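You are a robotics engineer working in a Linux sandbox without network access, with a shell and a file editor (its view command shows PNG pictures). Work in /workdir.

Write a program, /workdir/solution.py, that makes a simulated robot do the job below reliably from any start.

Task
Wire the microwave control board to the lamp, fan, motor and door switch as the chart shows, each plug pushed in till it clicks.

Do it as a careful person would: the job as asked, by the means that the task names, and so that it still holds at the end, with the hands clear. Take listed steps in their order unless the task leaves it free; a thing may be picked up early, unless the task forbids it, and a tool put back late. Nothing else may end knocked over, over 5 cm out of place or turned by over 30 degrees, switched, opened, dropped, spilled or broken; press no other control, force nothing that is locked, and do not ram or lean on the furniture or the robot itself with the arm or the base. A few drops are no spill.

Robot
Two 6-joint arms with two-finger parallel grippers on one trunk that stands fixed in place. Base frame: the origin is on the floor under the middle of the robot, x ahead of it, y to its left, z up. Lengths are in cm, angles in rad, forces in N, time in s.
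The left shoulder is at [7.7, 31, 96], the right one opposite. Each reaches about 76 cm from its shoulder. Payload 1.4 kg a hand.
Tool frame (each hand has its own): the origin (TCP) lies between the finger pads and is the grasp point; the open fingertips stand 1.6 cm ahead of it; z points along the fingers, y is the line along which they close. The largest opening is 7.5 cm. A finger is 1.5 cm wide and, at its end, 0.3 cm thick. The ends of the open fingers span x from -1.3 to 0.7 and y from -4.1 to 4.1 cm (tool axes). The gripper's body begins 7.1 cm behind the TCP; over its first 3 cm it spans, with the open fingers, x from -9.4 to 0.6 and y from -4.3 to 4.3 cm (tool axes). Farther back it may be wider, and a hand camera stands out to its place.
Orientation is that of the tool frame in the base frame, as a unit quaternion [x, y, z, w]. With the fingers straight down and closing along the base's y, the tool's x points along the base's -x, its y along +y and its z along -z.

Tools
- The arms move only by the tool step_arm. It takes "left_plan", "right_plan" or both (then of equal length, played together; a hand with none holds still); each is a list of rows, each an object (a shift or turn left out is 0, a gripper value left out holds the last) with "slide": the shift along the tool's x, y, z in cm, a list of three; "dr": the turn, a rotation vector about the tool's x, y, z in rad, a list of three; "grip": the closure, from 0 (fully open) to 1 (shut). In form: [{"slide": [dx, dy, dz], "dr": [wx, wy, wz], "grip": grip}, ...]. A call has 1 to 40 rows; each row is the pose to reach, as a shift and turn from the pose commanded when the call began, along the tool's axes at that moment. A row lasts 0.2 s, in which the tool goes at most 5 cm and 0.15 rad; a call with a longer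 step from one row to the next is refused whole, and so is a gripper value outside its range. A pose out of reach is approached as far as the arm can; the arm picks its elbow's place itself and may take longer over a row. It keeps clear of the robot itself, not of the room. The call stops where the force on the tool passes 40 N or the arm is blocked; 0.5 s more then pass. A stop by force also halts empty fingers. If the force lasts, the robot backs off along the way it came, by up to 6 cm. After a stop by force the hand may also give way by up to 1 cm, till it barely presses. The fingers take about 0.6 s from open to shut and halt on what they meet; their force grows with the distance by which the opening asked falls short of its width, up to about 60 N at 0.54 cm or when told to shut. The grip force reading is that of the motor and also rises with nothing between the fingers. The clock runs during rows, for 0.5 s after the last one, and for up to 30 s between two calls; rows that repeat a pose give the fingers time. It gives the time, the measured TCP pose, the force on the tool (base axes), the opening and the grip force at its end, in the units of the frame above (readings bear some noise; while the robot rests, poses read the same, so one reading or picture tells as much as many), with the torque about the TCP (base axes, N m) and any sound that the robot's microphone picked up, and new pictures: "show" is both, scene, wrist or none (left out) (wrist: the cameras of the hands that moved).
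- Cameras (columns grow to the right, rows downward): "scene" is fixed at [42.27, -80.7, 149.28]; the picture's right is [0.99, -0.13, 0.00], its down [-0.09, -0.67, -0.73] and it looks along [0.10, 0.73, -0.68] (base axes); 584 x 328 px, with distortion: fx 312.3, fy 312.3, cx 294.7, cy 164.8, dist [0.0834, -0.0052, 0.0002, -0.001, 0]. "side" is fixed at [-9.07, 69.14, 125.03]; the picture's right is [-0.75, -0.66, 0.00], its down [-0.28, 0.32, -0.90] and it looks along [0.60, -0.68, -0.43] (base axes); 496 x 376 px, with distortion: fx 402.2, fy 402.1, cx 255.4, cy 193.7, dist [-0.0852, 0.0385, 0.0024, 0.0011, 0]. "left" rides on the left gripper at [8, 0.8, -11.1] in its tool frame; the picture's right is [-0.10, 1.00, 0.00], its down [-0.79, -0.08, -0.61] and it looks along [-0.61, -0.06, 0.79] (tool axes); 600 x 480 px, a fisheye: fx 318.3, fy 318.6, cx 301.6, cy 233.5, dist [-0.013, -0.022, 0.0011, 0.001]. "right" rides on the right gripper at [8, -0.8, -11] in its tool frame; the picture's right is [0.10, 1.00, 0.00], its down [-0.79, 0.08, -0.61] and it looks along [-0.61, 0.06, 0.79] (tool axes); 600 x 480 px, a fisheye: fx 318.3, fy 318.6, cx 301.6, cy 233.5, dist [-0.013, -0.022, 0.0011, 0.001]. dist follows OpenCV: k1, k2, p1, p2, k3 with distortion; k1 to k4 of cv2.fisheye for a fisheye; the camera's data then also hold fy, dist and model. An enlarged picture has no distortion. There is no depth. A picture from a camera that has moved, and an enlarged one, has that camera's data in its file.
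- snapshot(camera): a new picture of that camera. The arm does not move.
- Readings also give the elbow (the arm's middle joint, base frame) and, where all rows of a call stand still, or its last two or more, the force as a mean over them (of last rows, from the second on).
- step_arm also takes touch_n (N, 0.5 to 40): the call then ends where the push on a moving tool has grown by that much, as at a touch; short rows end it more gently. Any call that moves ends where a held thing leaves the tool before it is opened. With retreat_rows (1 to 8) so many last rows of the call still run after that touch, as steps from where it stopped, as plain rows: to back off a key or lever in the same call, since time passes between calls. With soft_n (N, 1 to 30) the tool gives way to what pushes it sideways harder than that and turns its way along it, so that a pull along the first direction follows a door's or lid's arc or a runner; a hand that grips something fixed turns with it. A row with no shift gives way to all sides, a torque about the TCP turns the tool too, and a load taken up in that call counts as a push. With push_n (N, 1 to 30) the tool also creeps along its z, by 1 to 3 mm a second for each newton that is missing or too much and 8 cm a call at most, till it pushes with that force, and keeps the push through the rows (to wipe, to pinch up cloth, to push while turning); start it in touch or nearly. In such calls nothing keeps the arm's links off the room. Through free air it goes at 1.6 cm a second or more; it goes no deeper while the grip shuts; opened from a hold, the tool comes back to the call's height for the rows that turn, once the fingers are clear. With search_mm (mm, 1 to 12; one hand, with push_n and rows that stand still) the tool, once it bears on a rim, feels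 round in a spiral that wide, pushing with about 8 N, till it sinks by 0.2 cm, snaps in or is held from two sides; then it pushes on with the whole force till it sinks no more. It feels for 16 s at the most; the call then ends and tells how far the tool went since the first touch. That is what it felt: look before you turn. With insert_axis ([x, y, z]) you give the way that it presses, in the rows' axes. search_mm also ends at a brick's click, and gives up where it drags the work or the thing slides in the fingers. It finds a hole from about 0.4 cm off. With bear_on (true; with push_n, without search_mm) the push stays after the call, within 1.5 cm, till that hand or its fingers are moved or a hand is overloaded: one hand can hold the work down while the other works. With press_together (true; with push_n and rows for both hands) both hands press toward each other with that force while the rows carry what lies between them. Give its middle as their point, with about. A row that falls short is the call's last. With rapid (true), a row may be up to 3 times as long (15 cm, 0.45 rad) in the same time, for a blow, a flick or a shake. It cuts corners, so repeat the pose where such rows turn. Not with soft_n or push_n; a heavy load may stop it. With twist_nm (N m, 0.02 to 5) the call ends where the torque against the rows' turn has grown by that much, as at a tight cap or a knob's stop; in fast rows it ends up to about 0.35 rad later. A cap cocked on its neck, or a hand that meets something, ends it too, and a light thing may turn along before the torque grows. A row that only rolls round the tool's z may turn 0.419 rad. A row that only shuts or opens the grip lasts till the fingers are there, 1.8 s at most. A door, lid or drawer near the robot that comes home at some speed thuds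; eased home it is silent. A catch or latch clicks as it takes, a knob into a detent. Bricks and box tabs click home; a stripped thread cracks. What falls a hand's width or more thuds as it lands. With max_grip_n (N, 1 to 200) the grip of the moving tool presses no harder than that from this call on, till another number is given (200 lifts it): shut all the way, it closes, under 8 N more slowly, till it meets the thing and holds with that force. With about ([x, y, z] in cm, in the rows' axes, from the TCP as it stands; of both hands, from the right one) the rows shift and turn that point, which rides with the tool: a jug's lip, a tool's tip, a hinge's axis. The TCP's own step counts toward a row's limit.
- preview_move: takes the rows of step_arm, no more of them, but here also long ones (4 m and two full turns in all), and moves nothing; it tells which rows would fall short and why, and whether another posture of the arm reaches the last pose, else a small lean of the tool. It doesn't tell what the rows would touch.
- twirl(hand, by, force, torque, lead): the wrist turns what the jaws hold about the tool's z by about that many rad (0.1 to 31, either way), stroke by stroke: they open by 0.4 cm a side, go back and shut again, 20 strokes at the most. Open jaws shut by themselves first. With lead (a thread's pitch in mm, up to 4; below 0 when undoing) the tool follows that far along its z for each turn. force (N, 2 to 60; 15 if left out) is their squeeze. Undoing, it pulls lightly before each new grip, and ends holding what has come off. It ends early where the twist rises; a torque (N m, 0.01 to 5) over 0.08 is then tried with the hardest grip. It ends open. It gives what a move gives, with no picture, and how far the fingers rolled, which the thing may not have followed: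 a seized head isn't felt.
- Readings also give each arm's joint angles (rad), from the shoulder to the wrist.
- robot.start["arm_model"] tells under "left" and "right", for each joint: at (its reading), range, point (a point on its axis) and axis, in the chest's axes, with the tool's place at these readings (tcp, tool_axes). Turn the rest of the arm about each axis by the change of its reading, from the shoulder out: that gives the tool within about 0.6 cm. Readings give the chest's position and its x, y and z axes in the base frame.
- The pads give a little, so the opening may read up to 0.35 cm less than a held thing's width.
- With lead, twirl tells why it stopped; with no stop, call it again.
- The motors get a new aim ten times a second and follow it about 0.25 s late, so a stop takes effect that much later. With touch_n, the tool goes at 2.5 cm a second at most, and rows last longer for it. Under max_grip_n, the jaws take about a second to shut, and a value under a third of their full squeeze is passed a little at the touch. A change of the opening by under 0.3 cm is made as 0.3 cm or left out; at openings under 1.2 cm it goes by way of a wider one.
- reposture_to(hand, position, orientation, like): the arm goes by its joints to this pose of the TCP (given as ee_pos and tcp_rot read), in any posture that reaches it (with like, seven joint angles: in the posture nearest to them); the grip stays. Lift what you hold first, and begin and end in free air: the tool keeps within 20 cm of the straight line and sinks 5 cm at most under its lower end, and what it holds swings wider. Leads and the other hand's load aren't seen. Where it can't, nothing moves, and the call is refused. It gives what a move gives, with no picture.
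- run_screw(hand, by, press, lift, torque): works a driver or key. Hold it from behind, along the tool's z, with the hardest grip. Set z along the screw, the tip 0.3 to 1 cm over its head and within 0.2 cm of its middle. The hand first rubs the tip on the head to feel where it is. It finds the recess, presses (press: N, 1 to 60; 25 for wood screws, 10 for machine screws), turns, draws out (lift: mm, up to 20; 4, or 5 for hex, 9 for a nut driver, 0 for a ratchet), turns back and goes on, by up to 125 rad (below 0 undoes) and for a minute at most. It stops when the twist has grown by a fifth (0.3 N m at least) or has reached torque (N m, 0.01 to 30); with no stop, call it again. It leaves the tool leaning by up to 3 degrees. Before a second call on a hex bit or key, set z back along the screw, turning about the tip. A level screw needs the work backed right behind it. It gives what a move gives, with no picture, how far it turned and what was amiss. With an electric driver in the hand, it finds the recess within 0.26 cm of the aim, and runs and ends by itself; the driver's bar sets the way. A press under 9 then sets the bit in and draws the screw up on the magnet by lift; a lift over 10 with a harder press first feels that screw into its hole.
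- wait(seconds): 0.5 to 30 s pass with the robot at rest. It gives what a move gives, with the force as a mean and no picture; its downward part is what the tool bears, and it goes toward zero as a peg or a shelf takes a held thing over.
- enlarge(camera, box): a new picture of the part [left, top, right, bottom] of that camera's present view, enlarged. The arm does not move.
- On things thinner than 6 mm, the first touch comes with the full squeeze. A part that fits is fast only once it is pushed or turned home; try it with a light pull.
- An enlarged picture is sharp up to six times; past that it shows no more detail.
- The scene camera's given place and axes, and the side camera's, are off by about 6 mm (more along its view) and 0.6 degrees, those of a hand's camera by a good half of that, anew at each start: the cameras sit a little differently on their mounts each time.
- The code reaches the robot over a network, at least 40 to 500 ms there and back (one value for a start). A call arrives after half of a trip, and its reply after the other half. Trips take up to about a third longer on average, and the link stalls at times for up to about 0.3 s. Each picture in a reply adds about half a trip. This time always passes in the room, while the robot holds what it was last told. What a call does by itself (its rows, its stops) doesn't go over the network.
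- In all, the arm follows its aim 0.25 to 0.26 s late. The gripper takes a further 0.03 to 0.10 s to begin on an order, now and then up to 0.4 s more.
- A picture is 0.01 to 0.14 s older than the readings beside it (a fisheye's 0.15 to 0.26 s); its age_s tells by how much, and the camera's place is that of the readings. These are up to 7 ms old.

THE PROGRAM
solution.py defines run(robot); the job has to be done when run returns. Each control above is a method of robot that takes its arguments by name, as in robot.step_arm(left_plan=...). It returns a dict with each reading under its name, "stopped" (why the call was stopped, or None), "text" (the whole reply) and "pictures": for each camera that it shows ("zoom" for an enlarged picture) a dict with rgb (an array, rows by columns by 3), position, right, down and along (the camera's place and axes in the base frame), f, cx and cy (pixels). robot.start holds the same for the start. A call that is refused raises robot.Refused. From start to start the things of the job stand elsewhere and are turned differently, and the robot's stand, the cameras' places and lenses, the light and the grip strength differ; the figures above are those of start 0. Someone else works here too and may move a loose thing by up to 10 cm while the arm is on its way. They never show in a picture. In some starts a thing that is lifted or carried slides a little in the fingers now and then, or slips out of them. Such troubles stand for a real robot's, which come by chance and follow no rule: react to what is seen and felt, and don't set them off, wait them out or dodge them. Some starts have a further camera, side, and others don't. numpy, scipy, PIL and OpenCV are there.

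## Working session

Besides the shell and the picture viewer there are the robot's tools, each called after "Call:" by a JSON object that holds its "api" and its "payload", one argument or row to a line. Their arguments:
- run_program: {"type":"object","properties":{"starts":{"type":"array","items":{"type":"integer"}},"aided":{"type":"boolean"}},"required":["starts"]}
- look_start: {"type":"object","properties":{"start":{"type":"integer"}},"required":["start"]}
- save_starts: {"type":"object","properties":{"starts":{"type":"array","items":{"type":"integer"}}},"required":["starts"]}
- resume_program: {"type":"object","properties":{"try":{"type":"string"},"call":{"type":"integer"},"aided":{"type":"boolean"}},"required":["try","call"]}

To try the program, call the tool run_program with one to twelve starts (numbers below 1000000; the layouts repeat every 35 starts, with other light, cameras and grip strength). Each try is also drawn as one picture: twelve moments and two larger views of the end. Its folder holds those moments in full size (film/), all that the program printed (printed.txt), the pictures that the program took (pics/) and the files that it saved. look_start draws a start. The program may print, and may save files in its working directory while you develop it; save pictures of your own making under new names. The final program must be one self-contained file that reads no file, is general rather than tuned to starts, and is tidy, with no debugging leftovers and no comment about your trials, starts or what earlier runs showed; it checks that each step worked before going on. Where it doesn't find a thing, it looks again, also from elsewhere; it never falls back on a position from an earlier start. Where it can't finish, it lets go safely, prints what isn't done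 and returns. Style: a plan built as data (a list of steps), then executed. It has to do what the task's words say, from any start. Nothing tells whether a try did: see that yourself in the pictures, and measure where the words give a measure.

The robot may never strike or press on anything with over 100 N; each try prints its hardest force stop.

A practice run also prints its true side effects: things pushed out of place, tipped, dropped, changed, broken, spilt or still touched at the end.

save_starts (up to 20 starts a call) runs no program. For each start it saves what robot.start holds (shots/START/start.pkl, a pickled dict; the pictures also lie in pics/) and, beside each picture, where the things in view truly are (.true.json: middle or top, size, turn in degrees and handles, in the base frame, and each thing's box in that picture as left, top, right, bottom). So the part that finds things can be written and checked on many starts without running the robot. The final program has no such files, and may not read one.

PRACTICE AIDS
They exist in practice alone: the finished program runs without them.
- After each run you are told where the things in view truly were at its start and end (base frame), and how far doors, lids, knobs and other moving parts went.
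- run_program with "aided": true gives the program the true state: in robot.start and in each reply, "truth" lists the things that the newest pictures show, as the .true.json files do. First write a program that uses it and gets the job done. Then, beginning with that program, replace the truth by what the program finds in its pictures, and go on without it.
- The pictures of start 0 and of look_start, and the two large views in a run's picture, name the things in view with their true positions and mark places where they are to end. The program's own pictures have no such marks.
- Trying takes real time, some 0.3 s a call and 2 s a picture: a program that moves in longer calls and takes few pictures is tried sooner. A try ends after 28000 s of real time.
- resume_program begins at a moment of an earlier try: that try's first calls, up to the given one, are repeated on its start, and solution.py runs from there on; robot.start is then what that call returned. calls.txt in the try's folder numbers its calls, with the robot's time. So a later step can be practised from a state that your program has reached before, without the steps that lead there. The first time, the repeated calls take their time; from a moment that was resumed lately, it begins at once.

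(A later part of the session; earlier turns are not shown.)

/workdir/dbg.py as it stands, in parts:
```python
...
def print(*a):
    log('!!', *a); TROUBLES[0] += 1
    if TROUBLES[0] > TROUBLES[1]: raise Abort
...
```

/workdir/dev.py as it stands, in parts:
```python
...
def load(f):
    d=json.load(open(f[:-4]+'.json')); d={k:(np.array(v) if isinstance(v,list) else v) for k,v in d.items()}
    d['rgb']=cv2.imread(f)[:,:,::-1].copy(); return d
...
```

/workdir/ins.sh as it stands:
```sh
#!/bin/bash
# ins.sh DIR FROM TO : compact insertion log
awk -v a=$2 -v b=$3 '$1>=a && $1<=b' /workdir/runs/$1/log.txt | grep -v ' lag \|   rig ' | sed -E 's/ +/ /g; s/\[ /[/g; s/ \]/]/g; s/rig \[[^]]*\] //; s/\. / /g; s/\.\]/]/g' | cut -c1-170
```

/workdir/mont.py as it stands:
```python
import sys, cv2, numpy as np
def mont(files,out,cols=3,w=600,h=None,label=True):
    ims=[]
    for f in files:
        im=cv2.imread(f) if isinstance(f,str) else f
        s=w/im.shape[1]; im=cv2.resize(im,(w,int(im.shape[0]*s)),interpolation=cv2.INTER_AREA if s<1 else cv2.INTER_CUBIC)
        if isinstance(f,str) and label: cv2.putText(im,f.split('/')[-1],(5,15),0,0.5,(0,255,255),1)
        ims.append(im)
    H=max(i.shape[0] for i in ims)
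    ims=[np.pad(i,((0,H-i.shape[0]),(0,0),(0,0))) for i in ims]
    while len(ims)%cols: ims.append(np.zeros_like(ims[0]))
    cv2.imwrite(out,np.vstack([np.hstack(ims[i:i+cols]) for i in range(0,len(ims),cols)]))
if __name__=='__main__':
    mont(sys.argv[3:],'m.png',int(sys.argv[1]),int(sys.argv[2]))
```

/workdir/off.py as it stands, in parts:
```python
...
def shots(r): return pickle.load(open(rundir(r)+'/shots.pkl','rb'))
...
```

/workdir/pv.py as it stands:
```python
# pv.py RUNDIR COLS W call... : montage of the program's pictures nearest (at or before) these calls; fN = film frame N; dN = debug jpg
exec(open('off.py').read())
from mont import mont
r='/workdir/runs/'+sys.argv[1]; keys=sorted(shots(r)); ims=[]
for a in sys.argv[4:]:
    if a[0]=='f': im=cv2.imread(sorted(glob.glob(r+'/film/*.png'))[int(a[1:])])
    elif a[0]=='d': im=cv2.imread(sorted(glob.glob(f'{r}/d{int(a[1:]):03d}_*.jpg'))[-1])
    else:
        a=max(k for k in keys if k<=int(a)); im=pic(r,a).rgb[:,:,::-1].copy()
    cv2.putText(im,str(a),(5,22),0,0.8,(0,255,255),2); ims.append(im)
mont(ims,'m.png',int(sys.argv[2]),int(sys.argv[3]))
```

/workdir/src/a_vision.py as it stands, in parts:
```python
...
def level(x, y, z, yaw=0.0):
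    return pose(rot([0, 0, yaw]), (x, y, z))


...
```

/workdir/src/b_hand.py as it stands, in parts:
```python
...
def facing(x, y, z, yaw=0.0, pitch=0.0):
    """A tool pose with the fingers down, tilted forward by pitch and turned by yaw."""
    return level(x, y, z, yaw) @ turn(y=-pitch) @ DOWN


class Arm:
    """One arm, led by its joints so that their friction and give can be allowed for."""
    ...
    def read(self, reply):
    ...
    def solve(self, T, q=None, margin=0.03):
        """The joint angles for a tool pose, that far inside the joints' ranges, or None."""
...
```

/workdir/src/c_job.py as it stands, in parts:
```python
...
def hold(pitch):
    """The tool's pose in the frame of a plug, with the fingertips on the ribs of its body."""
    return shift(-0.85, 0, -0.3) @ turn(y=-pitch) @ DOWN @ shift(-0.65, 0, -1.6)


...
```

Call:
{"api": "run_program", "payload": {
  "starts": [7,25,13,16,3,27],
  "aided": true
}}

```text
start 7: the program crashed; ended at 6 s after 5 calls; force stops 0; side effects: none; picture: runs/024_start7/film.png
truly, at the start (base frame, cm): yellow harness lead middle [58.2, 18.9, 74.2]; yellow harness plug middle [67.4, 24.5, 74.6], turned -72.0 degrees; yellow harness plug middle [68.9, 19.9, 74.6], turned -72.0 degrees; blue harness lead middle [58.8, 40.8, 74.2]; blue harness plug middle [67.7, 46.9, 74.6], turned -68.0 degrees; blue harness plug middle [69.5, 42.5, 74.6], turned -68.0 degrees; red harness lead middle [60.5, -40.1, 74.2]; red harness plug middle [71.0, -37.9, 74.6], turned -91.0 degrees; red harness plug middle [70.9, -42.7, 74.6], turned -91.0 degrees; green harness lead middle [45.7, -32.3, 74.2]; green harness plug middle [55.1, -27.0, 74.6], turned -73.0 degrees; green harness plug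 middle [56.5, -31.6, 74.6], turned -73.0 degrees; test rig middle [51.6, 3.4, 77.7], turned -85.0 degrees
truly, at the end (base frame, cm): yellow harness lead middle [58.2, 18.9, 74.2]; yellow harness plug middle [67.4, 24.5, 74.6], turned -72.0 degrees; yellow harness plug middle [68.9, 19.9, 74.6], turned -72.0 degrees; blue harness lead middle [58.8, 40.8, 74.2]; blue harness plug middle [67.7, 46.9, 74.6], turned -68.0 degrees; blue harness plug middle [69.5, 42.5, 74.6], turned -68.0 degrees; red harness lead middle [60.5, -40.1, 74.2]; red harness plug middle [71.0, -37.9, 74.6], turned -91.0 degrees; red harness plug middle [70.9, -42.7, 74.6], turned -91.0 degrees; green harness lead middle [45.7, -32.3, 74.2]; green harness plug middle [55.1, -27.0, 74.6], turned -73.0 degrees; green harness plug middle [56.5, -31.6, 74.6], turned -73.0 degrees; test rig middle [51.6, 3.4, 77.7], turned -85.0 degrees
in 0 calls 5 troubles 0
Traceback (most recent call last):
  File "solution.py", line 1328, in run
    try: (globals().get('experiment') or _run)(ROBOT[0])
         ~~~~~~~~~~~~~~~~~~~~~~~~~~~~~~~~~~~~~^^^^^^^^^^
  File "solution.py", line 1358, in experiment
    job.go(*OVERVIEW); job.see_rig()
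    ~~~~~~^^^^^^^^^^^
  File "solution.py", line 868, in go
    hand.move(*rise, facing(x, y * hand.sign, z, yaw * hand.sign, pitch), stride=4.0, width=OPEN)
    ~~~~~~~~~^^^^^^^^^^^^^^^^^^^^^^^^^^^^^^^^^^^^^^^^^^^^^^^^^^^^^^^^^^^^^^^^^^^^^^^^^^^^^^^^^^^^
  File "solution.py", line 553, in move
    if self.follow(self.route(goals, stride), width)["stopped"]:
                   ~~~~~~~~~~^^^^^^^^^^^^^^^
  File "solution.py", line 538, in route
    way.append(self.nearest(blend(last, goal, (i + 1) / count), way[-1]))
               ~~~~~~~~~~~~^^^^^^^^^^^^^^^^^^^^^^^^^^^^^^^^^^^^^^^^^^^^^
  File "solution.py", line 510, in nearest
    raise Trouble(f"the {self.side} arm can't reach there")
<run_path>.Trouble: the left arm can't reach there

start 25: the program crashed; ended at 24 s after 18 calls; force stops 0; side effects: none; picture: runs/024_start25/film.png
truly, at the start (base frame, cm): yellow harness lead middle [40.5, 29.2, 74.2]; yellow harness plug middle [49.6, 34.9, 74.6], turned -70.0 degrees; yellow harness plug middle [51.2, 30.4, 74.6], turned -71.0 degrees; blue harness lead middle [58.6, 25.0, 74.2]; blue harness plug middle [66.8, 31.8, 74.6], turned -63.0 degrees; blue harness plug middle [69.0, 27.5, 74.6], turned -63.0 degrees; red harness lead middle [59.3, -32.3, 74.2]; red harness plug middle [69.2, -27.2, 74.6], turned -89.0 degrees; red harness plug middle [69.3, -32.0, 74.6], turned -89.0 degrees; green harness lead middle [43.6, -30.2, 74.2]; green harness plug middle [53.6, -26.2, 74.6], turned -81.0 degrees; green harness plug middle [54.3, -31.0, 74.6], turned -82.0 degrees; test rig middle [53.7, 3.0, 77.7], turned -82.0 degrees
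truly, at the end (base frame, cm): yellow harness lead middle [40.5, 29.2, 74.2]; yellow harness plug middle [49.6, 34.9, 74.6], turned -70.0 degrees; yellow harness plug middle [51.2, 30.4, 74.6], turned -71.0 degrees; blue harness lead middle [58.6, 25.0, 74.2]; blue harness plug middle [66.8, 31.8, 74.6], turned -63.0 degrees; blue harness plug middle [69.0, 27.5, 74.6], turned -63.0 degrees; red harness lead middle [59.3, -32.3, 74.2]; red harness plug middle [69.2, -27.2, 74.6], turned -89.0 degrees; red harness plug middle [69.3, -32.0, 74.6], turned -89.0 degrees; green harness lead middle [43.6, -30.2, 74.2]; green harness plug middle [53.6, -26.2, 74.6], turned -81.0 degrees; green harness plug middle [54.3, -31.0, 74.6], turned -82.0 degrees; test rig middle [53.7, 3.0, 77.7], turned -82.0 degrees; wiring chart middle [74.8, 3.0, 87.3], turned -88.0 degrees
in 0 calls 18 troubles 0
Traceback (most recent call last):
ValueError: not enough values to unpack (expected 2, got 0)

During handling of the above exception, another exception occurred:

Traceback (most recent call last):
  File "solution.py", line 1328, in run
    try: (globals().get('experiment') or _run)(ROBOT[0])
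         ~~~~~~~~~~~~~~~~~~~~~~~~~~~~~~~~~~~~~^^^^^^^^^^
  File "solution.py", line 1377, in experiment
    place = level(*(nearest @ shift((inv(nearest) @ place)[0, 3]))[:3, 3], heading(place))
                                     ~~~^^^^^^^^^
numpy.linalg.LinAlgError: 0-dimensional array given. Array must be at least two-dimensional

start 13: the program ran to its end; ended at 71 s after 47 calls; force stops 0; side effects: none; picture: runs/024_start13/film.png
truly, at the start (base frame, cm): yellow harness lead middle [65.2, 38.1, 74.2]; yellow harness plug middle [75.9, 37.3, 74.6], turned -107.0 degrees; yellow harness plug middle [74.5, 32.7, 74.6], turned -107.0 degrees; blue harness lead middle [53.0, 47.3, 74.2]; blue harness plug middle [62.6, 52.1, 74.6], turned -77.0 degrees; blue harness plug middle [63.7, 47.4, 74.6], turned -77.0 degrees; red harness lead middle [59.4, -23.7, 74.2]; red harness plug middle [69.1, -28.4, 74.6], turned -129.0 degrees; red harness plug middle [66.1, -32.1, 74.6], turned -129.0 degrees; green harness lead middle [50.8, -18.7, 74.3]; green harness plug middle [62.0, -19.3, 74.6], turned -106.0 degrees; green harness plug middle [59.8, -23.7, 74.7], turned -100.0 degrees
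truly, at the end (base frame, cm): yellow harness lead middle [65.2, 38.1, 74.2]; yellow harness plug middle [75.9, 37.3, 74.6], turned -107.0 degrees; yellow harness plug middle [74.5, 32.7, 74.6], turned -107.0 degrees; blue harness lead middle [53.0, 47.3, 74.2]; blue harness plug middle [62.6, 52.1, 74.6], turned -77.0 degrees; blue harness plug middle [63.7, 47.4, 74.6], turned -77.0 degrees; red harness lead middle [59.3, -23.8, 74.2]; red harness plug middle [69.1, -28.4, 74.6], turned -129.0 degrees; red harness plug middle [66.1, -32.1, 74.6], turned -128.0 degrees; green harness lead middle [39.5, -43.8, 76.0]; green harness plug middle [47.7, -34.0, 74.8], turned 40.0 degrees; green harness plug middle [44.2, -47.4, 74.6], turned -46.0 degrees
in 0 calls 47 troubles 0

start 16: the program crashed; ended at 7 s after 5 calls; force stops 0; side effects: none; picture: runs/024_start16/film.png
truly, at the start (base frame, cm): yellow harness lead middle [52.3, 24.6, 74.2]; yellow harness plug middle [63.0, 23.1, 74.6], turned -111.0 degrees; yellow harness plug middle [61.2, 18.6, 74.6], turned -111.0 degrees; blue harness lead middle [52.0, 34.6, 74.2]; blue harness plug middle [62.7, 35.7, 74.6], turned -97.0 degrees; blue harness plug middle [62.1, 31.0, 74.6], turned -97.0 degrees; red harness lead middle [42.6, -42.8, 74.2]; red harness plug middle [52.9, -46.0, 74.6], turned -120.0 degrees; red harness plug middle [50.5, -50.1, 74.6], turned -120.0 degrees; green harness lead middle [47.8, -44.3, 75.0]; green harness plug middle [56.9, -39.1, 74.6], turned -73.0 degrees; green harness plug middle [58.3, -43.6, 74.6], turned -73.0 degrees
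truly, at the end (base frame, cm): yellow harness lead middle [52.3, 24.6, 74.2]; yellow harness plug middle [63.0, 23.1, 74.6], turned -111.0 degrees; yellow harness plug middle [61.2, 18.6, 74.6], turned -111.0 degrees; blue harness lead middle [52.0, 34.6, 74.2]; blue harness plug middle [62.7, 35.7, 74.6], turned -97.0 degrees; blue harness plug middle [62.1, 31.0, 74.6], turned -97.0 degrees; red harness lead middle [42.6, -42.8, 74.2]; red harness plug middle [52.9, -46.0, 74.6], turned -120.0 degrees; red harness plug middle [50.5, -50.1, 74.6], turned -120.0 degrees; green harness lead middle [47.8, -44.3, 75.0]; green harness plug middle [56.9, -39.1, 74.6], turned -73.0 degrees; green harness plug middle [58.3, -43.6, 74.6], turned -73.0 degrees; test rig middle [53.1, -8.7, 77.6], turned -77.0 degrees; wiring chart middle [77.8, -17.9, 87.3], turned -85.0 degrees
in 0 calls 5 troubles 0
Traceback (most recent call last):
  File "solution.py", line 1328, in run
    try: (globals().get('experiment') or _run)(ROBOT[0])
         ~~~~~~~~~~~~~~~~~~~~~~~~~~~~~~~~~~~~~^^^^^^^^^^
  File "solution.py", line 1358, in experiment
    job.go(*OVERVIEW); job.see_rig()
    ~~~~~~^^^^^^^^^^^
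  File "solution.py", line 868, in go
    hand.move(*rise, facing(x, y * hand.sign, z, yaw * hand.sign, pitch), stride=4.0, width=OPEN)
    ~~~~~~~~~^^^^^^^^^^^^^^^^^^^^^^^^^^^^^^^^^^^^^^^^^^^^^^^^^^^^^^^^^^^^^^^^^^^^^^^^^^^^^^^^^^^^
  File "solution.py", line 553, in move
    if self.follow(self.route(goals, stride), width)["stopped"]:
                   ~~~~~~~~~~^^^^^^^^^^^^^^^
  File "solution.py", line 538, in route
    way.append(self.nearest(blend(last, goal, (i + 1) / count), way[-1]))
               ~~~~~~~~~~~~^^^^^^^^^^^^^^^^^^^^^^^^^^^^^^^^^^^^^^^^^^^^^
  File "solution.py", line 510, in nearest
    raise Trouble(f"the {self.side} arm can't reach there")
<run_path>.Trouble: the right arm can't reach there

start 3: the program crashed; ended at 6 s after 5 calls; force stops 0; side effects: none; picture: runs/024_start3/film.png
truly, at the start (base frame, cm): yellow harness lead middle [49.2, 40.0, 74.2]; yellow harness plug middle [59.7, 37.3, 74.6], turned -117.0 degrees; yellow harness plug middle [57.5, 33.1, 74.6], turned -117.0 degrees; blue harness lead middle [55.0, 35.5, 74.4]; blue harness plug middle [65.2, 36.9, 74.6], turned -93.0 degrees; blue harness plug middle [65.0, 32.1, 74.6], turned -93.0 degrees; red harness lead middle [33.5, -26.2, 74.2]; red harness plug middle [43.9, -23.6, 74.6], turned -89.0 degrees; red harness plug middle [44.0, -28.4, 74.6], turned -89.0 degrees; green harness lead middle [44.5, -27.3, 74.3]; green harness plug middle [55.5, -28.7, 74.6], turned -122.0 degrees; green harness plug middle [52.9, -32.8, 74.6], turned -122.0 degrees; test rig middle [51.6, 3.7, 77.6], turned -89.0 degrees
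truly, at the end (base frame, cm): yellow harness lead middle [49.2, 40.0, 74.2]; yellow harness plug middle [59.7, 37.3, 74.6], turned -117.0 degrees; yellow harness plug middle [57.5, 33.1, 74.6], turned -117.0 degrees; blue harness lead middle [55.0, 35.5, 74.4]; blue harness plug middle [65.2, 36.9, 74.6], turned -93.0 degrees; blue harness plug middle [65.0, 32.1, 74.6], turned -93.0 degrees; red harness lead middle [33.5, -26.2, 74.2]; red harness plug middle [43.9, -23.6, 74.6], turned -89.0 degrees; red harness plug middle [44.0, -28.4, 74.6], turned -89.0 degrees; green harness lead middle [44.5, -27.3, 74.3]; green harness plug middle [55.5, -28.7, 74.6], turned -122.0 degrees; green harness plug middle [52.9, -32.8, 74.6], turned -122.0 degrees; test rig middle [51.6, 3.7, 77.6], turned -89.0 degrees; wiring chart middle [72.3, -0.7, 87.3], turned -89.0 degrees
in 0 calls 5 troubles 0
Traceback (most recent call last):
  File "solution.py", line 1328, in run
    try: (globals().get('experiment') or _run)(ROBOT[0])
         ~~~~~~~~~~~~~~~~~~~~~~~~~~~~~~~~~~~~~^^^^^^^^^^
  File "solution.py", line 1358, in experiment
    job.go(*OVERVIEW); job.see_rig()
    ~~~~~~^^^^^^^^^^^
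  File "solution.py", line 868, in go
    hand.move(*rise, facing(x, y * hand.sign, z, yaw * hand.sign, pitch), stride=4.0, width=OPEN)
    ~~~~~~~~~^^^^^^^^^^^^^^^^^^^^^^^^^^^^^^^^^^^^^^^^^^^^^^^^^^^^^^^^^^^^^^^^^^^^^^^^^^^^^^^^^^^^
  File "solution.py", line 553, in move
    if self.follow(self.route(goals, stride), width)["stopped"]:
                   ~~~~~~~~~~^^^^^^^^^^^^^^^
  File "solution.py", line 538, in route
    way.append(self.nearest(blend(last, goal, (i + 1) / count), way[-1]))
               ~~~~~~~~~~~~^^^^^^^^^^^^^^^^^^^^^^^^^^^^^^^^^^^^^^^^^^^^^
  File "solution.py", line 510, in nearest
    raise Trouble(f"the {self.side} arm can't reach there")
<run_path>.Trouble: the right arm can't reach there

start 27: the program crashed; ended at 7 s after 5 calls; force stops 0; side effects: none; picture: runs/024_start27/film.png
truly, at the start (base frame, cm): yellow harness lead middle [47.8, 19.4, 74.2]; yellow harness plug middle [56.6, 25.5, 74.6], turned -68.0 degrees; yellow harness plug middle [58.4, 21.1, 74.6], turned -68.0 degrees; blue harness lead middle [55.1, 30.1, 74.2]; blue harness plug middle [63.3, 37.0, 74.6], turned -63.0 degrees; blue harness plug middle [65.5, 32.8, 74.6], turned -63.0 degrees; red harness lead middle [52.6, -43.2, 74.5]; red harness plug middle [63.4, -45.0, 74.6], turned -118.0 degrees; red harness plug middle [61.1, -49.2, 74.6], turned -118.0 degrees; green harness lead middle [47.3, -41.6, 74.2]; green harness plug middle [56.4, -35.8, 74.6], turned -70.0 degrees; green harness plug middle [58.0, -40.3, 74.6], turned -70.0 degrees
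truly, at the end (base frame, cm): yellow harness lead middle [47.8, 19.4, 74.2]; yellow harness plug middle [56.6, 25.5, 74.6], turned -68.0 degrees; yellow harness plug middle [58.4, 21.1, 74.6], turned -68.0 degrees; blue harness lead middle [55.1, 30.1, 74.2]; blue harness plug middle [63.3, 37.0, 74.6], turned -63.0 degrees; blue harness plug middle [65.5, 32.8, 74.6], turned -63.0 degrees; red harness lead middle [52.6, -43.2, 74.5]; red harness plug middle [63.4, -45.0, 74.6], turned -118.0 degrees; red harness plug middle [61.1, -49.2, 74.6], turned -118.0 degrees; green harness lead middle [47.3, -41.6, 74.2]; green harness plug middle [56.4, -35.8, 74.6], turned -70.0 degrees; green harness plug middle [58.0, -40.3, 74.6], turned -70.0 degrees; test rig middle [53.6, -7.6, 77.6], turned -81.0 degrees; wiring chart middle [83.0, -15.0, 87.3], turned -103.0 degrees
in 0 calls 5 troubles 0
Traceback (most recent call last):
  File "solution.py", line 1328, in run
    try: (globals().get('experiment') or _run)(ROBOT[0])
         ~~~~~~~~~~~~~~~~~~~~~~~~~~~~~~~~~~~~~^^^^^^^^^^
  File "solution.py", line 1358, in experiment
    job.go(*OVERVIEW); job.see_rig()
    ~~~~~~^^^^^^^^^^^
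  File "solution.py", line 868, in go
    hand.move(*rise, facing(x, y * hand.sign, z, yaw * hand.sign, pitch), stride=4.0, width=OPEN)
    ~~~~~~~~~^^^^^^^^^^^^^^^^^^^^^^^^^^^^^^^^^^^^^^^^^^^^^^^^^^^^^^^^^^^^^^^^^^^^^^^^^^^^^^^^^^^^
  File "solution.py", line 553, in move
    if self.follow(self.route(goals, stride), width)["stopped"]:
                   ~~~~~~~~~~^^^^^^^^^^^^^^^
  File "solution.py", line 538, in route
    way.append(self.nearest(blend(last, goal, (i + 1) / count), way[-1]))
               ~~~~~~~~~~~~^^^^^^^^^^^^^^^^^^^^^^^^^^^^^^^^^^^^^^^^^^^^^
  File "solution.py", line 510, in nearest
    raise Trouble(f"the {self.side} arm can't reach there")
<run_path>.Trouble: the right arm can't reach there
```

```bash
cd /workdir && cut -c1-230 runs/024_start13/log.txt | sed -E 's/ +/ /g'; cut -c1-200 runs/024_start25/log.txt | sed -E 's/ +/ /g' | head -12; ls runs/024_start13/pics | tr '\n' ' '; cd runs/024_start13/pics; python3 ../../../mont.py 4 480 $(ls *scene.png | tail -7) $(ls *right.png | tail -5); mv m.png /workdir/m.png
```

```text
 3 right mount [ 8.12 -0.84 -11.07] [ 8.41 -0.76 -10.72]
 5 no rig 0.0 0.29
 7 rig [52.52 8.3 -7.9 ] 0.0 0.7 [-2.21 4.4 ] -0.41
 9 rig [54.13 7. -8. ] 0.51 0.51 [-1.43 4.2 ] -0.19
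 10 spot [ 62.39 -20.12 74.66] 0.99 [ 62.95 -20.24 74.54 -0. 1.1 -17.7 ]
 11 spot [ 60.08 -24.46 74.66] 0.97 [ 60.51 -24.5 74.67 0.1 3.5 -11.5 ]
 12 before [([62.0, -19.3, 74.6], -106.0, 90, [74.0, 75.3]), ([59.8, -23.7, 74.7], -100.0, 88, [74.0, 75.4])] []
 13 pinch [ 44.79 -17.93 -85.1 ] 0.15 18.10050104136809
 16 lead 3.5 [ 44.28 -18.19 -85.1 ]
 18 lead 1.2 [ 44.26 -18.2 -85.1 ]
 20 pinched 0.2 [-0.01 0.1 0.03 -0. 0.1 -0.4 ] [ 0.9 -0.64 8.94]
 22 up 4 lag [ 0.1 -0.77 1.18] [ 1.89 1.89 -7.29] 0.17
 23 up 8 lag [-0.77 -0.6 1.78] [ 3.02 2.5 -10.49] 0.17
 24 up 8 [([61.6, -18.2, 74.9], 166.0, 94, [74.0, 75.7]), ([58.0, -23.5, 74.9], -91.0, 73, [73.8, 76.0])] [([52.2, 7.4, 77.7], -96.0)]
 26 up 12 lag [-1.51 -0.21 1.67] [ 4.41 1.62 -9.18] 0.2
 27 up 16 lag [0.31 0.11 0.04] [-0.57 0.05 -1.79] 0.17
 28 up 16 [([56.0, -17.4, 75.2], 22.0, 64, [73.6, 76.7]), ([44.0, -24.3, 75.6], -123.0, 8, [73.9, 77.4])] [([52.2, 7.4, 77.6], -96.0)]
 30 up 20 lag [0.33 0.12 0.38] [-0.27 0.43 -1.98] 0.17
 31 up 20 [([51.8, -17.5, 75.5], 8.0, 42, [73.7, 77.3]), ([44.7, -23.4, 79.0], -118.0, 2, [77.3, 80.6])] [([52.2, 7.4, 77.6], -96.0)]
 33 over lag [ 0.19 -0.13 0.07] [-6.18 3.12 -2.49] 0.17
 34 over [([49.4, -33.6, 75.5], 8.0, 32, [73.7, 77.4]), ([50.9, -46.2, 78.9], -102.0, 3, [77.3, 80.5])] []
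 35 half lag [-0.04 -0. 0.37] [ 4.86 -1.25 -0.42] 0.17
 36 half [([47.8, -33.9, 74.7], 152.0, 90, [74.0, 75.5]), ([44.6, -47.4, 75.1], -48.0, 70, [73.7, 76.4])] []
 37 down lag [-0.1 -0.01 -0.06] [0.55 0.69 1.98] 0.17
 38 down [([47.7, -34.0, 74.8], 42.0, 89, [74.0, 75.5]), ([44.2, -47.4, 74.6], -46.0, 90, [74.0, 75.3])] []
 43 rig [53.93 7.23 -7.4 ] 0.5 0.5 [-1.66 4.15] 0.15
 44 spot [ 43.72 -48.16 74.66] 0.92 [ 43.96 -47.62 74.93 1.8 -0.2 42.7 ]
 45 spot [ 47.83 -34.66 74.66] 0.99 [ 48.05 -34.3 74.8 87.1 31.4 25.2 ]
 45 plug [ 44.05 -47.7 42.7 ] [ 1.6 -0.8]
 45 plug [ 48.1 -34.29 36.1 ] [91.5 2.8]
 46 end [([47.7, -34.0, 74.8], 40.0, 89, [74.0, 75.6]), ([44.2, -47.4, 74.6], -46.0, 90, [74.0, 75.3])] []
 47 END {} 66 cpu 11 14:27:31
 3 left mount [ 8. 0.87 -11.12] [ 7.96 0.7 -10.56]
 5 rig [54.09 2.68 9.3 ] 0.0 0.67 [2.27 1.84] -0.28
 7 rig [55.35 3.34 9.6 ] 0.49 0.49 [1.86 0.8 ] -0.05
 8 spot [67.59 32.34 74.66] 0.99 [67.89 32.69 74.6 -0. 0.1 27.9 ]
 9 spot [69.65 28.03 74.66] 1.0 [70.22 28.45 74.62 -0.3 0. 27.3 ]
 10 before [([66.8, 31.8, 74.6], -63.0, 90, [74.0, 75.3]), ([69.0, 27.5, 74.6], -63.0, 90, [74.0, 75.3])] []
 11 pinch [58.88 27.96 25.3 ] 0.3 10.036114150064552
 15 lead 3.5 [58.98 27.74 25.3 ]
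 18 Traceback (most recent call last):
 m, n = a.shape[-2:]
 ^^^^
000_left.json 000_left.png 000_right.json 000_right.png 000_scene.json 000_scene.png 000_side.json 000_side.png 002_right.json 002_right.png 003_zoom.json 003_zoom.png 006_right.json 006_right.png 008_right.json 008_right.png 011_right.json 011_right.png 012_zoom.json 012_zoom.png 013_zoom.json 013_zoom.png 014_scene.json 014_scene.png 015_zoom.json 015_zoom.png 019_zoom.json 019_zoom.png 021_zoom.json 021_zoom.png 025_right.json 025_right.png 028_scene.json 028_scene.png 029_right.json 029_right.png 032_scene.json 032_scene.png 033_right.json 033_right.png 035_scene.json 035_scene.png 036_right.json 036_right.png 039_scene.json 039_scene.png 041_scene.json 041_scene.png 043_scene.json 043_scene.png 049_right.json 049_right.png 050_zoom.json 050_zoom.png 052_zoom.json 052_zoom.png 053_scene.json 053_scene.png 054_right.json 054_right.png 
```

View /workdir/m.png

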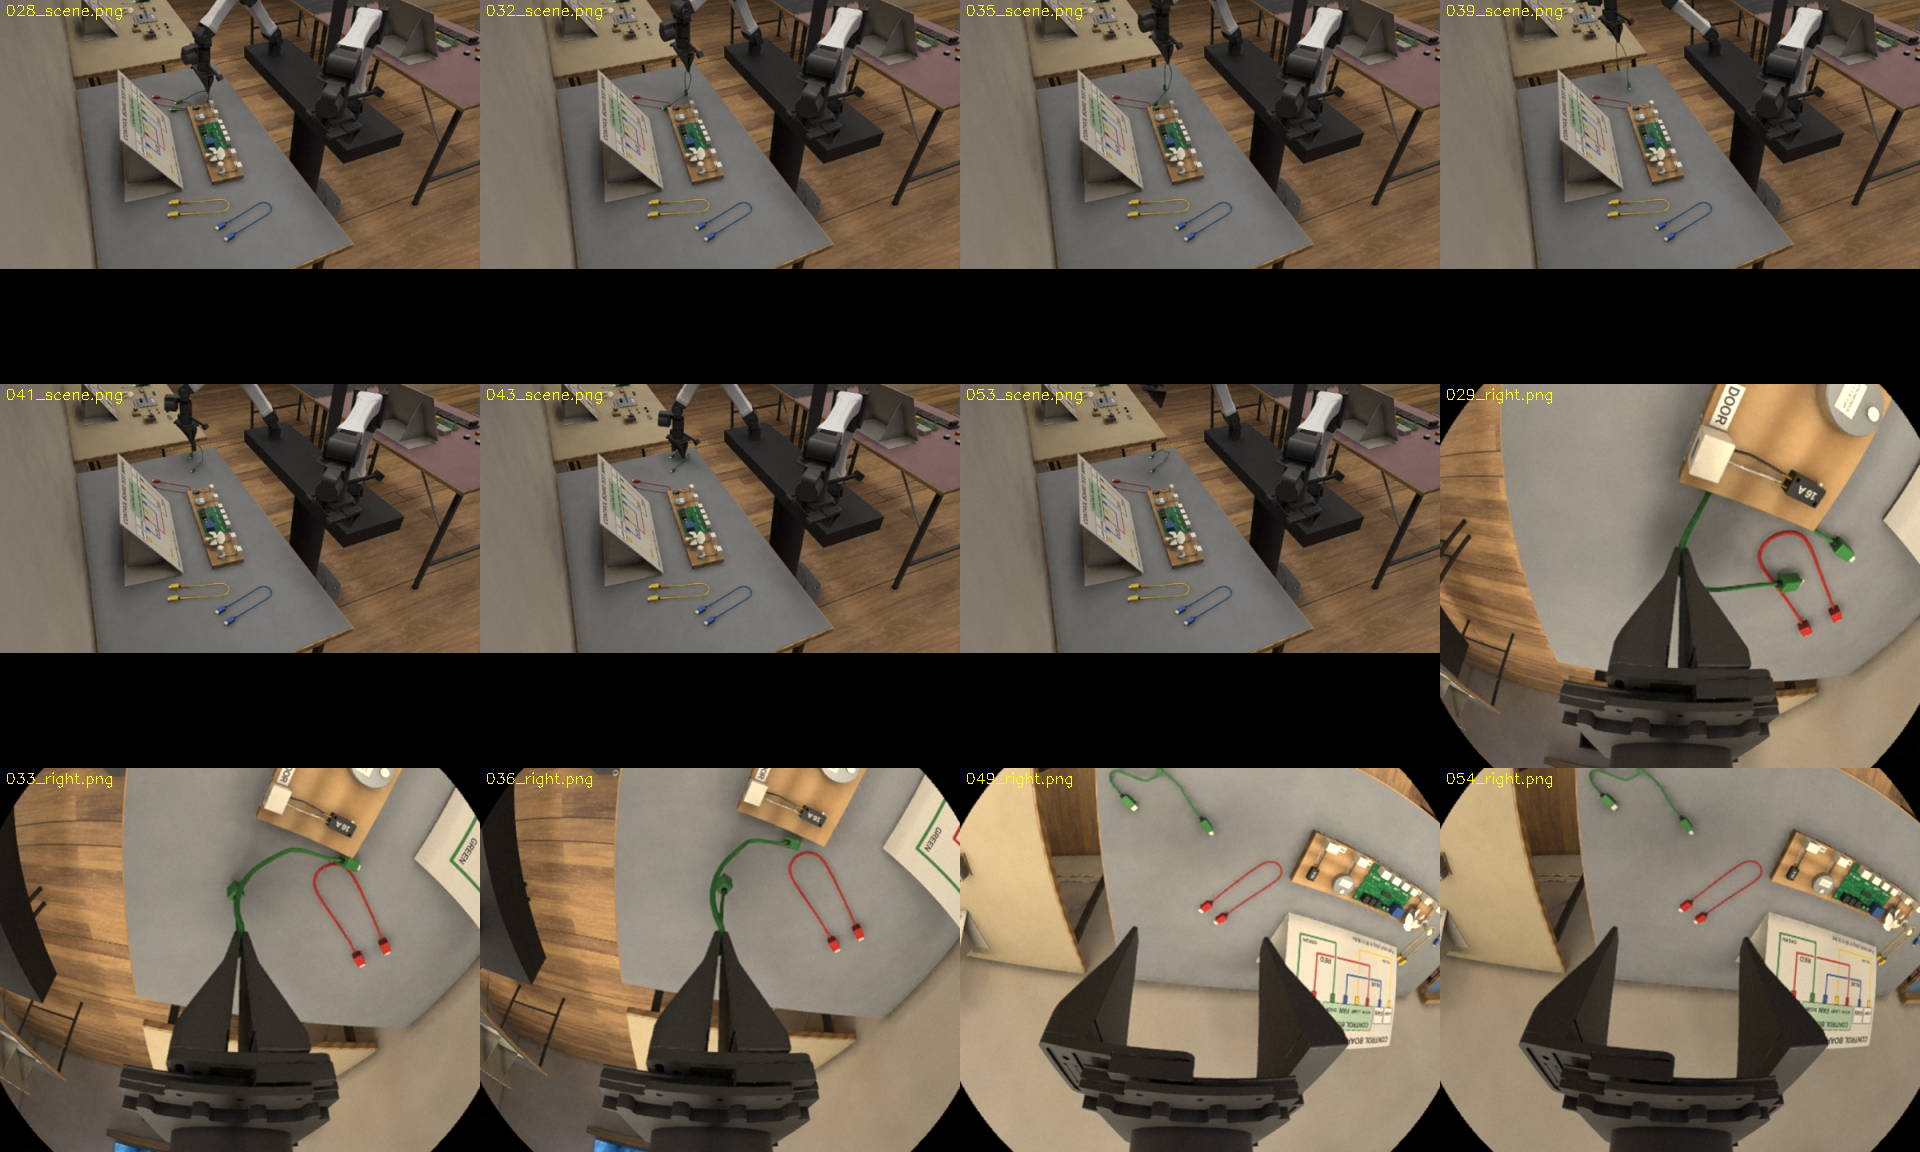

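```bash
cd /workdir && python3 pv.py 024_start25 4 400 7 11 15 18; cat > reach.py <<'EOF'
exec(open('off.py').read())
class R: start=pickle.load(open('shots/0/start.pkl','rb'))
A=Arm(R,'left')
if __name__=='__main__':
    print(A.limits)
    for p in [(42,35,104,0,.25),(44,35,102,0,.2),(46,35,100,0,.1),(44,34,97,0,.35),(42,35,106,0,.4),(40,35,108,0,.5),(50,35,100,0,0.1),(28,45,97,0,0),(36,24,95,0,0)]:
        print(p,A.solve(facing(*p)))
    for y in (8,20,31,42,54):
        print(y,[max([x for x in np.arange(35,80,0.5) if (q:=A.solve(level(x,y,74.65)@hold(p),margin=0.1)) is not None and q[2]>lim],default=0) for p in (0,0.2,0.44,0.68) for lim in (0.85,0.5)])
EOF
python3 reach.py
```

```text
[[-2.58  3.02]
 [-1.54  2.06]
 [ 0.03  3.05]
 [-1.54  1.54]
 [ 0.03  3.11]
 [-2.06  2.06]]
(42, 35, 104, 0, 0.25) [-0.14  0.33  1.18  1.38  1.54 -0.13]
(44, 35, 102, 0, 0.2) [-0.13  0.45  1.09  1.4   1.55 -0.12]
(46, 35, 100, 0, 0.1) None
(44, 34, 97, 0, 0.35) [-0.11  0.26  1.56  0.97  1.53 -0.1 ]
(42, 35, 106, 0, 0.4) [-0.15  0.2   1.29  1.26  1.51 -0.14]
(40, 35, 108, 0, 0.5) [-0.17  0.04  1.41  1.19  1.49 -0.15]
(50, 35, 100, 0, 0.1) None
(28, 45, 97, 0, 0) [-0.52  0.12  1.74  1.28  1.57 -0.52]
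(36, 24, 95, 0, 0) [0.17 0.3  1.6  1.24 1.57 0.17]
8 [47.5, 50.0, 53.0, 55.0, 59.0, 61.5, 65.0, 67.5]
20 [51.5, 53.5, 57.0, 59.0, 63.0, 65.0, 69.0, 71.0]
31 [52.5, 54.5, 58.0, 59.5, 64.0, 66.0, 70.0, 72.0]
42 [51.0, 53.0, 56.5, 58.5, 62.5, 64.5, 68.5, 70.5]
54 [46.5, 49.0, 52.0, 54.0, 58.0, 60.5, 64.5, 66.5]
```

View /workdir/m.png

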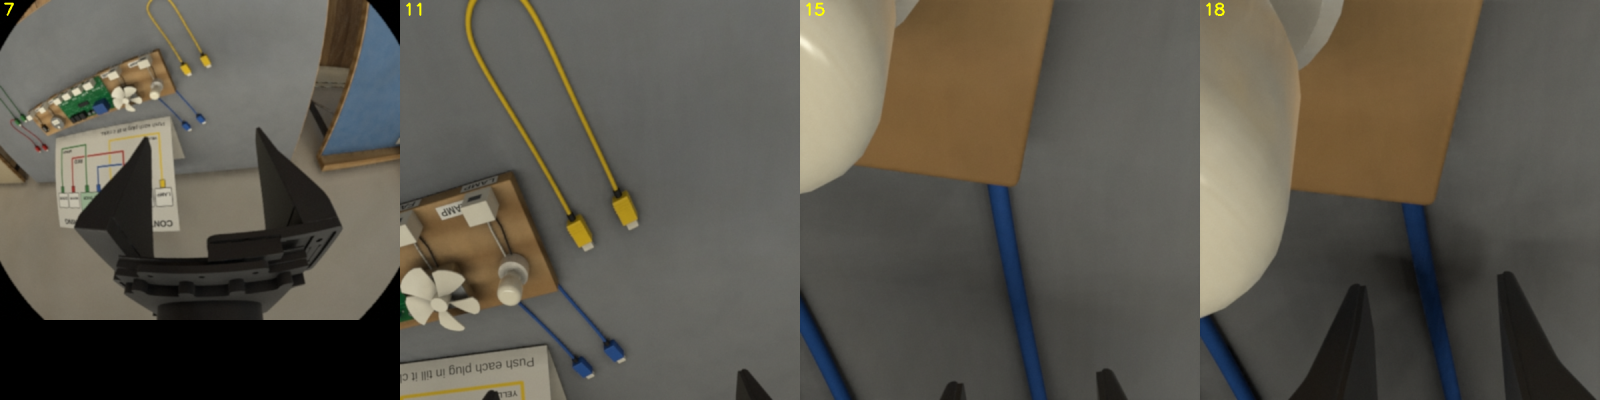

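```bash
cd /workdir && ./ins.sh 023_start11 235 271 | head -30; ./ins.sh 023_start25 96 202 | grep -v 'down\|peck\|pulse' | head -30;  python3 pv.py 023_start11 4 480 236 252 257 d262; cp m.png m1.png; python3 pv.py 023_start25 4 480 97 110 116 178; python3 -c "
import cv2,numpy as np
cv2.imwrite('m.png',np.vstack([cv2.imread('m1.png'),cv2.imread('m.png')]))"
```

```text
 235 socket 0 0.81 0.01 painted 1.0 merit 0.82 0.75 TRUE [0.99 0.12 0.04]
 235 ==== connect {'colour': 'yellow', 'socket': 3, 'side': 'left'} 273 cpu 18 13:44:36
 238 spot [56.79 35.88 74.66] 1.0 [57.23 35.99 74.6 -0.3 -0.6 1]
 238 take insert left [57.18 35.99 1] [-0.3 -0.6] 0.44
 241 down 4 [56.88 34.99 0.6] [0.2 0.7] miss [-0.42 -0.89 -4.13 -0.1 0.3 -0.1] 0.94 0
 244 down 1.2 [56.74 34.8 0.6] [0.3 0.8] miss [-0.15 -0.17 -1.24 -0.2 0.2 0.1] 0.99 1
 247 down 0 [56.76 34.79 0.6] [0.1 0.6] miss [0.03 0.02 0.02 0 0.1 0.2] 0.99 1
 248 gripped 1.4
 250 held [0.21 -0.02 0.12 0.2 0.2 0.2] 1.4 0.24/0.96
 252 no rig 0.35 0.42
 252 !! yellow plug: the rig is out of sight
 259 spot [41.59 6.48 74.66] 0.78 [42.1 5.21 73.59 2.9 -2.4 -57.4]
 259 take insert left [41.79 6.23 -57.4] [3.6 -0.7] 0.44
 262 !! yellow plug: the plug isn't where it was
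 268 spot [41.62 6.54 74.66] 0.81 [42.18 5.25 73.64 2.9 -2.8 -57.3]
 268 take insert left [41.88 6.24 -57.4] [3.7 -1] 0.52
 271 !! yellow plug: the plug isn't where it was
 96 socket 5 0.83 -0.02 painted 1.0 merit 0.77 0.83 TRUE [0.76 -0.04 0.14]
 96 ==== connect {'colour': 'red', 'socket': 6, 'side': 'right'} 119 cpu 8 13:37:25
 99 spot [53.56 -22.8 74.66] 0.35 [53.51 -23 75.03 56.2 -69.1 -66]
 100 spot [51.41 -24.02 74.66] 0.67 [51.19 -24.54 74.98 -17 0.6 -91]
 100 take drag None [51.39 -24.43 -90.6] [-11.1 -10.5] None
 101 drag right [47.54 -14.08 -38.9] 0.3 to [52.05 -26 7.2] 11.1
 105 lead 3.5 [47.39 -14.16 -38.9]
 107 lead 1.2 [46.98 -14.04 -38.9]
 109 pinched 0.0 [-0.59 -0.68 -0.4 1.7 -1.3 -0.5] [-2.07 -2.16 10.19]
 110 ** step_arm None heard: pop
 110 dragged 0.0 [-0.03 0.01 0.23 -0.1 0.4 -0.2] [3.42 0.86 -1.81]
 117 spot [51.53 -29.61 74.66] 0.89 [51.75 -29.77 74.77 -0.3 0.2 -26.3]
 118 spot [54.97 -29.39 74.66] 0.97 [55.14 -29.36 75.06 -7.8 13.1 5.6]
 118 take insert right [51.82 -29.75 -26.3] [-0.3 0.2] 0.44
 126 gripped 1.38
 128 held [-0.09 0.01 -0.07 -0 0.2 -0] 1.38 0.60/0.63
 131 nose None [-4.12 -0.23 2.36 -0.2 1 0.4] -4.12 0.81 0.64/0.63 held [-0.07 -0.07 0.3] TRUE [-1.2 1.27 2.34]
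 134 nose None [-1.46 -0.23 -0.07 -0.4 0.3 -0.3] -1.46 0.75 0.53/0.53 held [-0.07 -0.07 0.3] TRUE [-1.5 -0.2 -0.06]
 141 nose None [-0.45 0.02 -0.1 -0.1 -0.3 0.3] -0.45 0.8 0.62/0.60 held [-0.07 -0.07 0.3] TRUE [-0.57 -0.03 -0.06]
 146 nose 0 [0 0.06 -0.24 0.1 0.6 -0.1] -0.09 0.58 0.71/0.75 held [-0.06 -0.08 0.3] TRUE [-0.26 0.03 0.04]
 156 nose 0 [0 -0.17 0.43 -0.3 -0.7 -0.1] 0.06 0.77 0.79/0.77 held [-0.06 -0.08 0.3] TRUE [-0.09 -0.2 0.54]
 162 nose 0 [0 -0.15 0.13 -0.1 -0.8 -0.1] 0.16 0.71 0.77/0.76 held [-0.06 -0.09 0.4] TRUE [0.02 -0.11 0.14]
 164 nose 2 [0.09 -0.05 -0 0.1 2 0.3] 0.2 0.64 0.60/0.73 held [-0.13 -0.06 2] TRUE [0.14 -0.03 0.04]
 166 nose 2 [0.09 -0.04 -0 0.4 1 -0.1] 0.22 0.69 0.64/0.57 held [-0.12 -0.06 2] TRUE [0.14 -0.03 0.04]
 168 nose 2 [0.09 -0.03 -0 0.5 0.2 -0.1] 0.25 0.74 0.62/0.64 held [-0.12 -0.07 2] TRUE [0.14 -0.03 0.04]
 170 nose 2 [0.08 -0.02 0 0.4 0.1 -0.1] 0.28 0.75 0.63/0.62 held [-0.11 -0.07 2] TRUE [0.14 -0.03 0.04]
 177 socket 6 0.75 -0.0 painted 1.0 merit 0.66 0.77 TRUE [0.75 -0.01 0.04]
 177 ==== connect {'colour': 'red', 'socket': 2, 'side': 'right'} 219 cpu 12 13:43:04
 202 !! red plug: no loose plug is in sight
```

View /workdir/m.png

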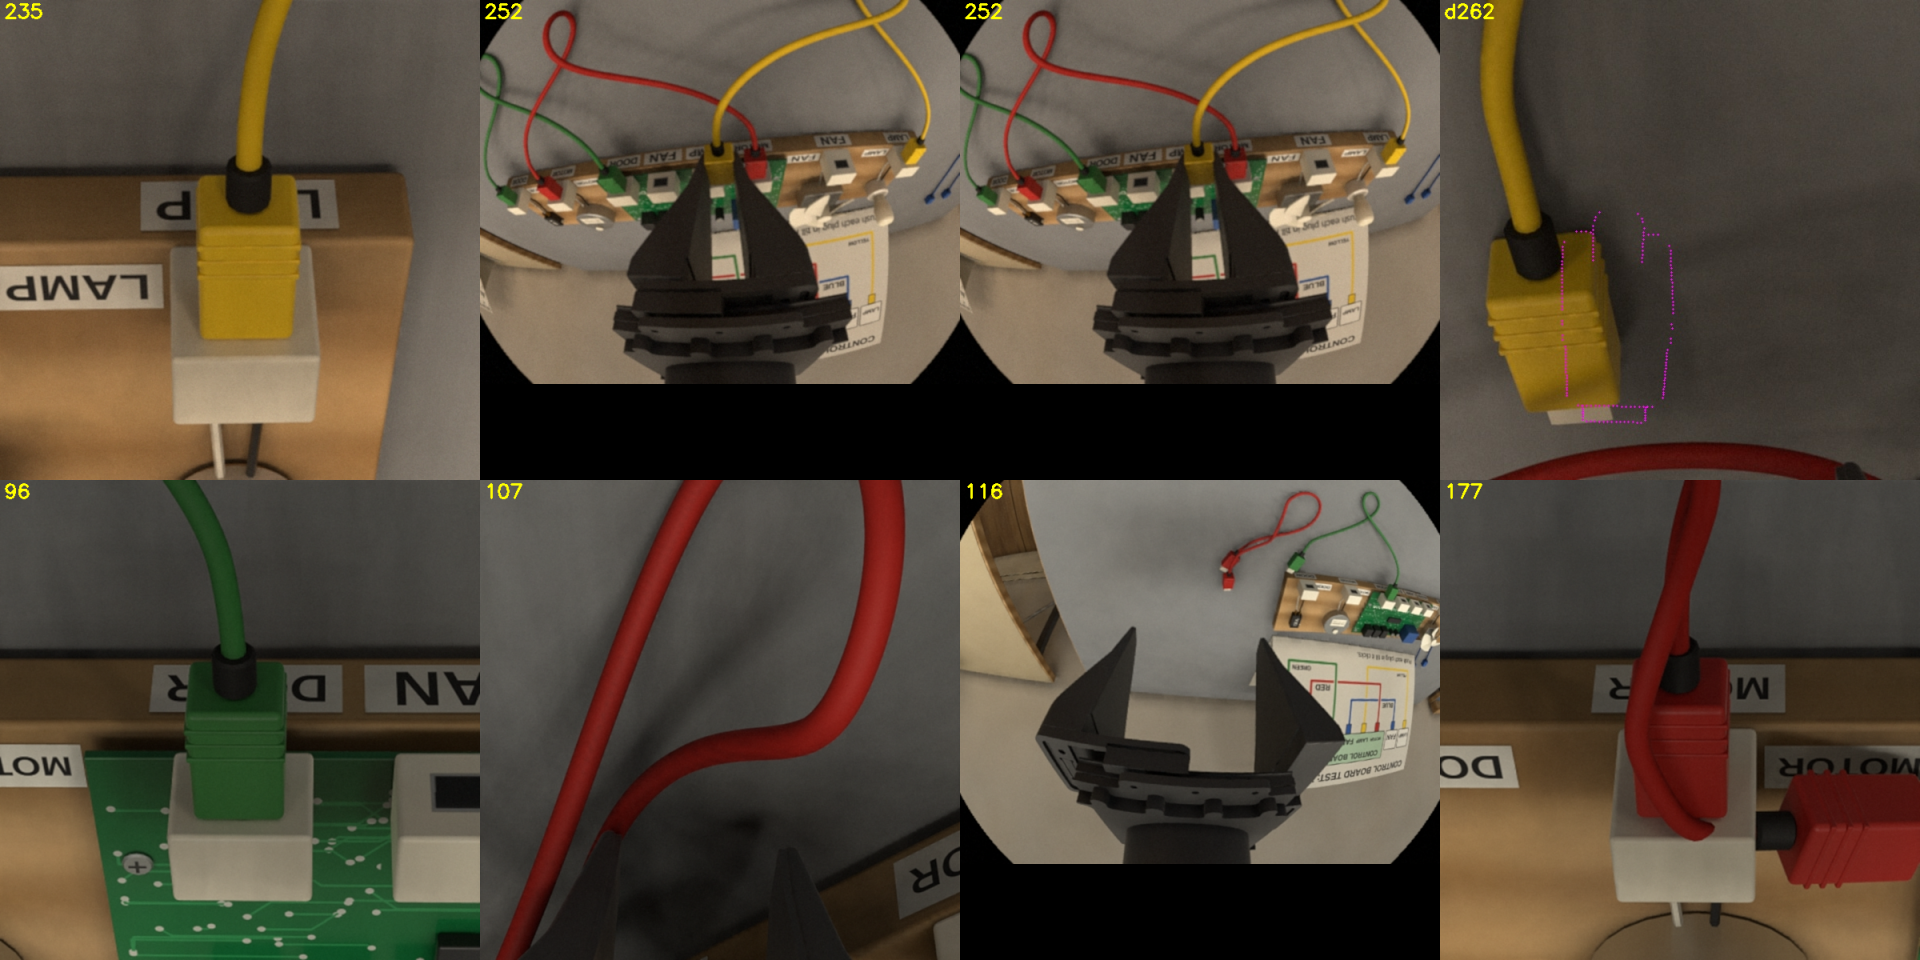

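```bash
cd /workdir && ./ins.sh 023_start25 15 96 | grep -v 'peck\|pulse\|nose' | head -24; python3 -c "
exec(open('off.py').read())
print(sorted(shots('/workdir/runs/023_start25'))[:50])";  python3 pv.py 023_start25 4 480 18 29 33 55 58 68 72 98
```

```text
 15 ==== connect {'colour': 'green', 'socket': 7, 'side': 'right'} 22 cpu 4 13:32:51
 19 spot [53.65 -26.48 74.66] 0.94 [54.21 -26.35 74.7 -1.1 0.8 8.1]
 20 spot [54.38 -31.27 74.66] 1.0 [54.9 -31.13 74.66 -1.3 0.7 7.7]
 20 take insert right [54.25 -26.34 8.1] [-1.1 0.9] 0.44
 23 down 4 [53.87 -26.01 7.8] [-0.3 0.8] miss [-0.27 0.29 -3.92 0 0.1 -0.4] 1.0 0
 25 down 1.2 [53.81 -26.04 7.7] [-0.4 0.8] miss [0.16 -0.11 -1.13 -0.2 -0.1 -0.3] 1.0 0
 29 down 0 [53.8 -26.06 7.6] [-0.4 0.7] miss [0.01 0.01 0.06 0.1 -0.2 -0] 0.98 2
 30 gripped 1.38
 32 held [0.03 0.02 0.07 -0 -0.1 -0] 1.38 0.82/0.84
 53 socket 7 0.85 0.01 painted 1.0 merit 0.81 0.84 TRUE [0.71 0.02 0.04]
 53 ==== connect {'colour': 'green', 'socket': 5, 'side': 'right'} 67 cpu 6 13:34:52
 56 spot [54.44 -31.44 74.66] 1.0 [54.87 -31.36 74.67 -1.6 0.6 7.4]
 56 take insert right [54.88 -31.35 7.4] [-1.5 0.7] 0.44
 59 down 4 [54.53 -30.83 7.9] [-0.4 1.3] miss [-0.29 0.57 -3.91 0 0 0.4] 1.0 0
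 62 down 1.2 [54.49 -30.88 7.5] [-0.7 1.2] miss [-0.04 -0.06 -1.27 0.1 0.1 -0.4] 0.92 1
 65 down 0 [54.48 -30.86 7.4] [-0.7 1.2] miss [0 -0.07 0.03 0 0.2 -0] 0.94 1
 66 gripped 1.43
 68 held [0.03 0.04 0.06 1.6 1.5 0.6] 1.43 0.73/0.94
 96 socket 5 0.83 -0.02 painted 1.0 merit 0.77 0.83 TRUE [0.76 -0.04 0.14]
 96 ==== connect {'colour': 'red', 'socket': 6, 'side': 'right'} 119 cpu 8 13:37:25
[2, 3, 5, 7, 10, 11, 13, 15, 18, 19, 20, 23, 25, 29, 32, 34, 35, 37, 38, 41, 42, 46, 52, 53, 55, 56, 59, 62, 65, 68, 70, 71, 73, 74, 78, 79, 82, 87, 89, 95, 96, 98, 99, 100, 101, 105, 107, 111, 116, 117]
```

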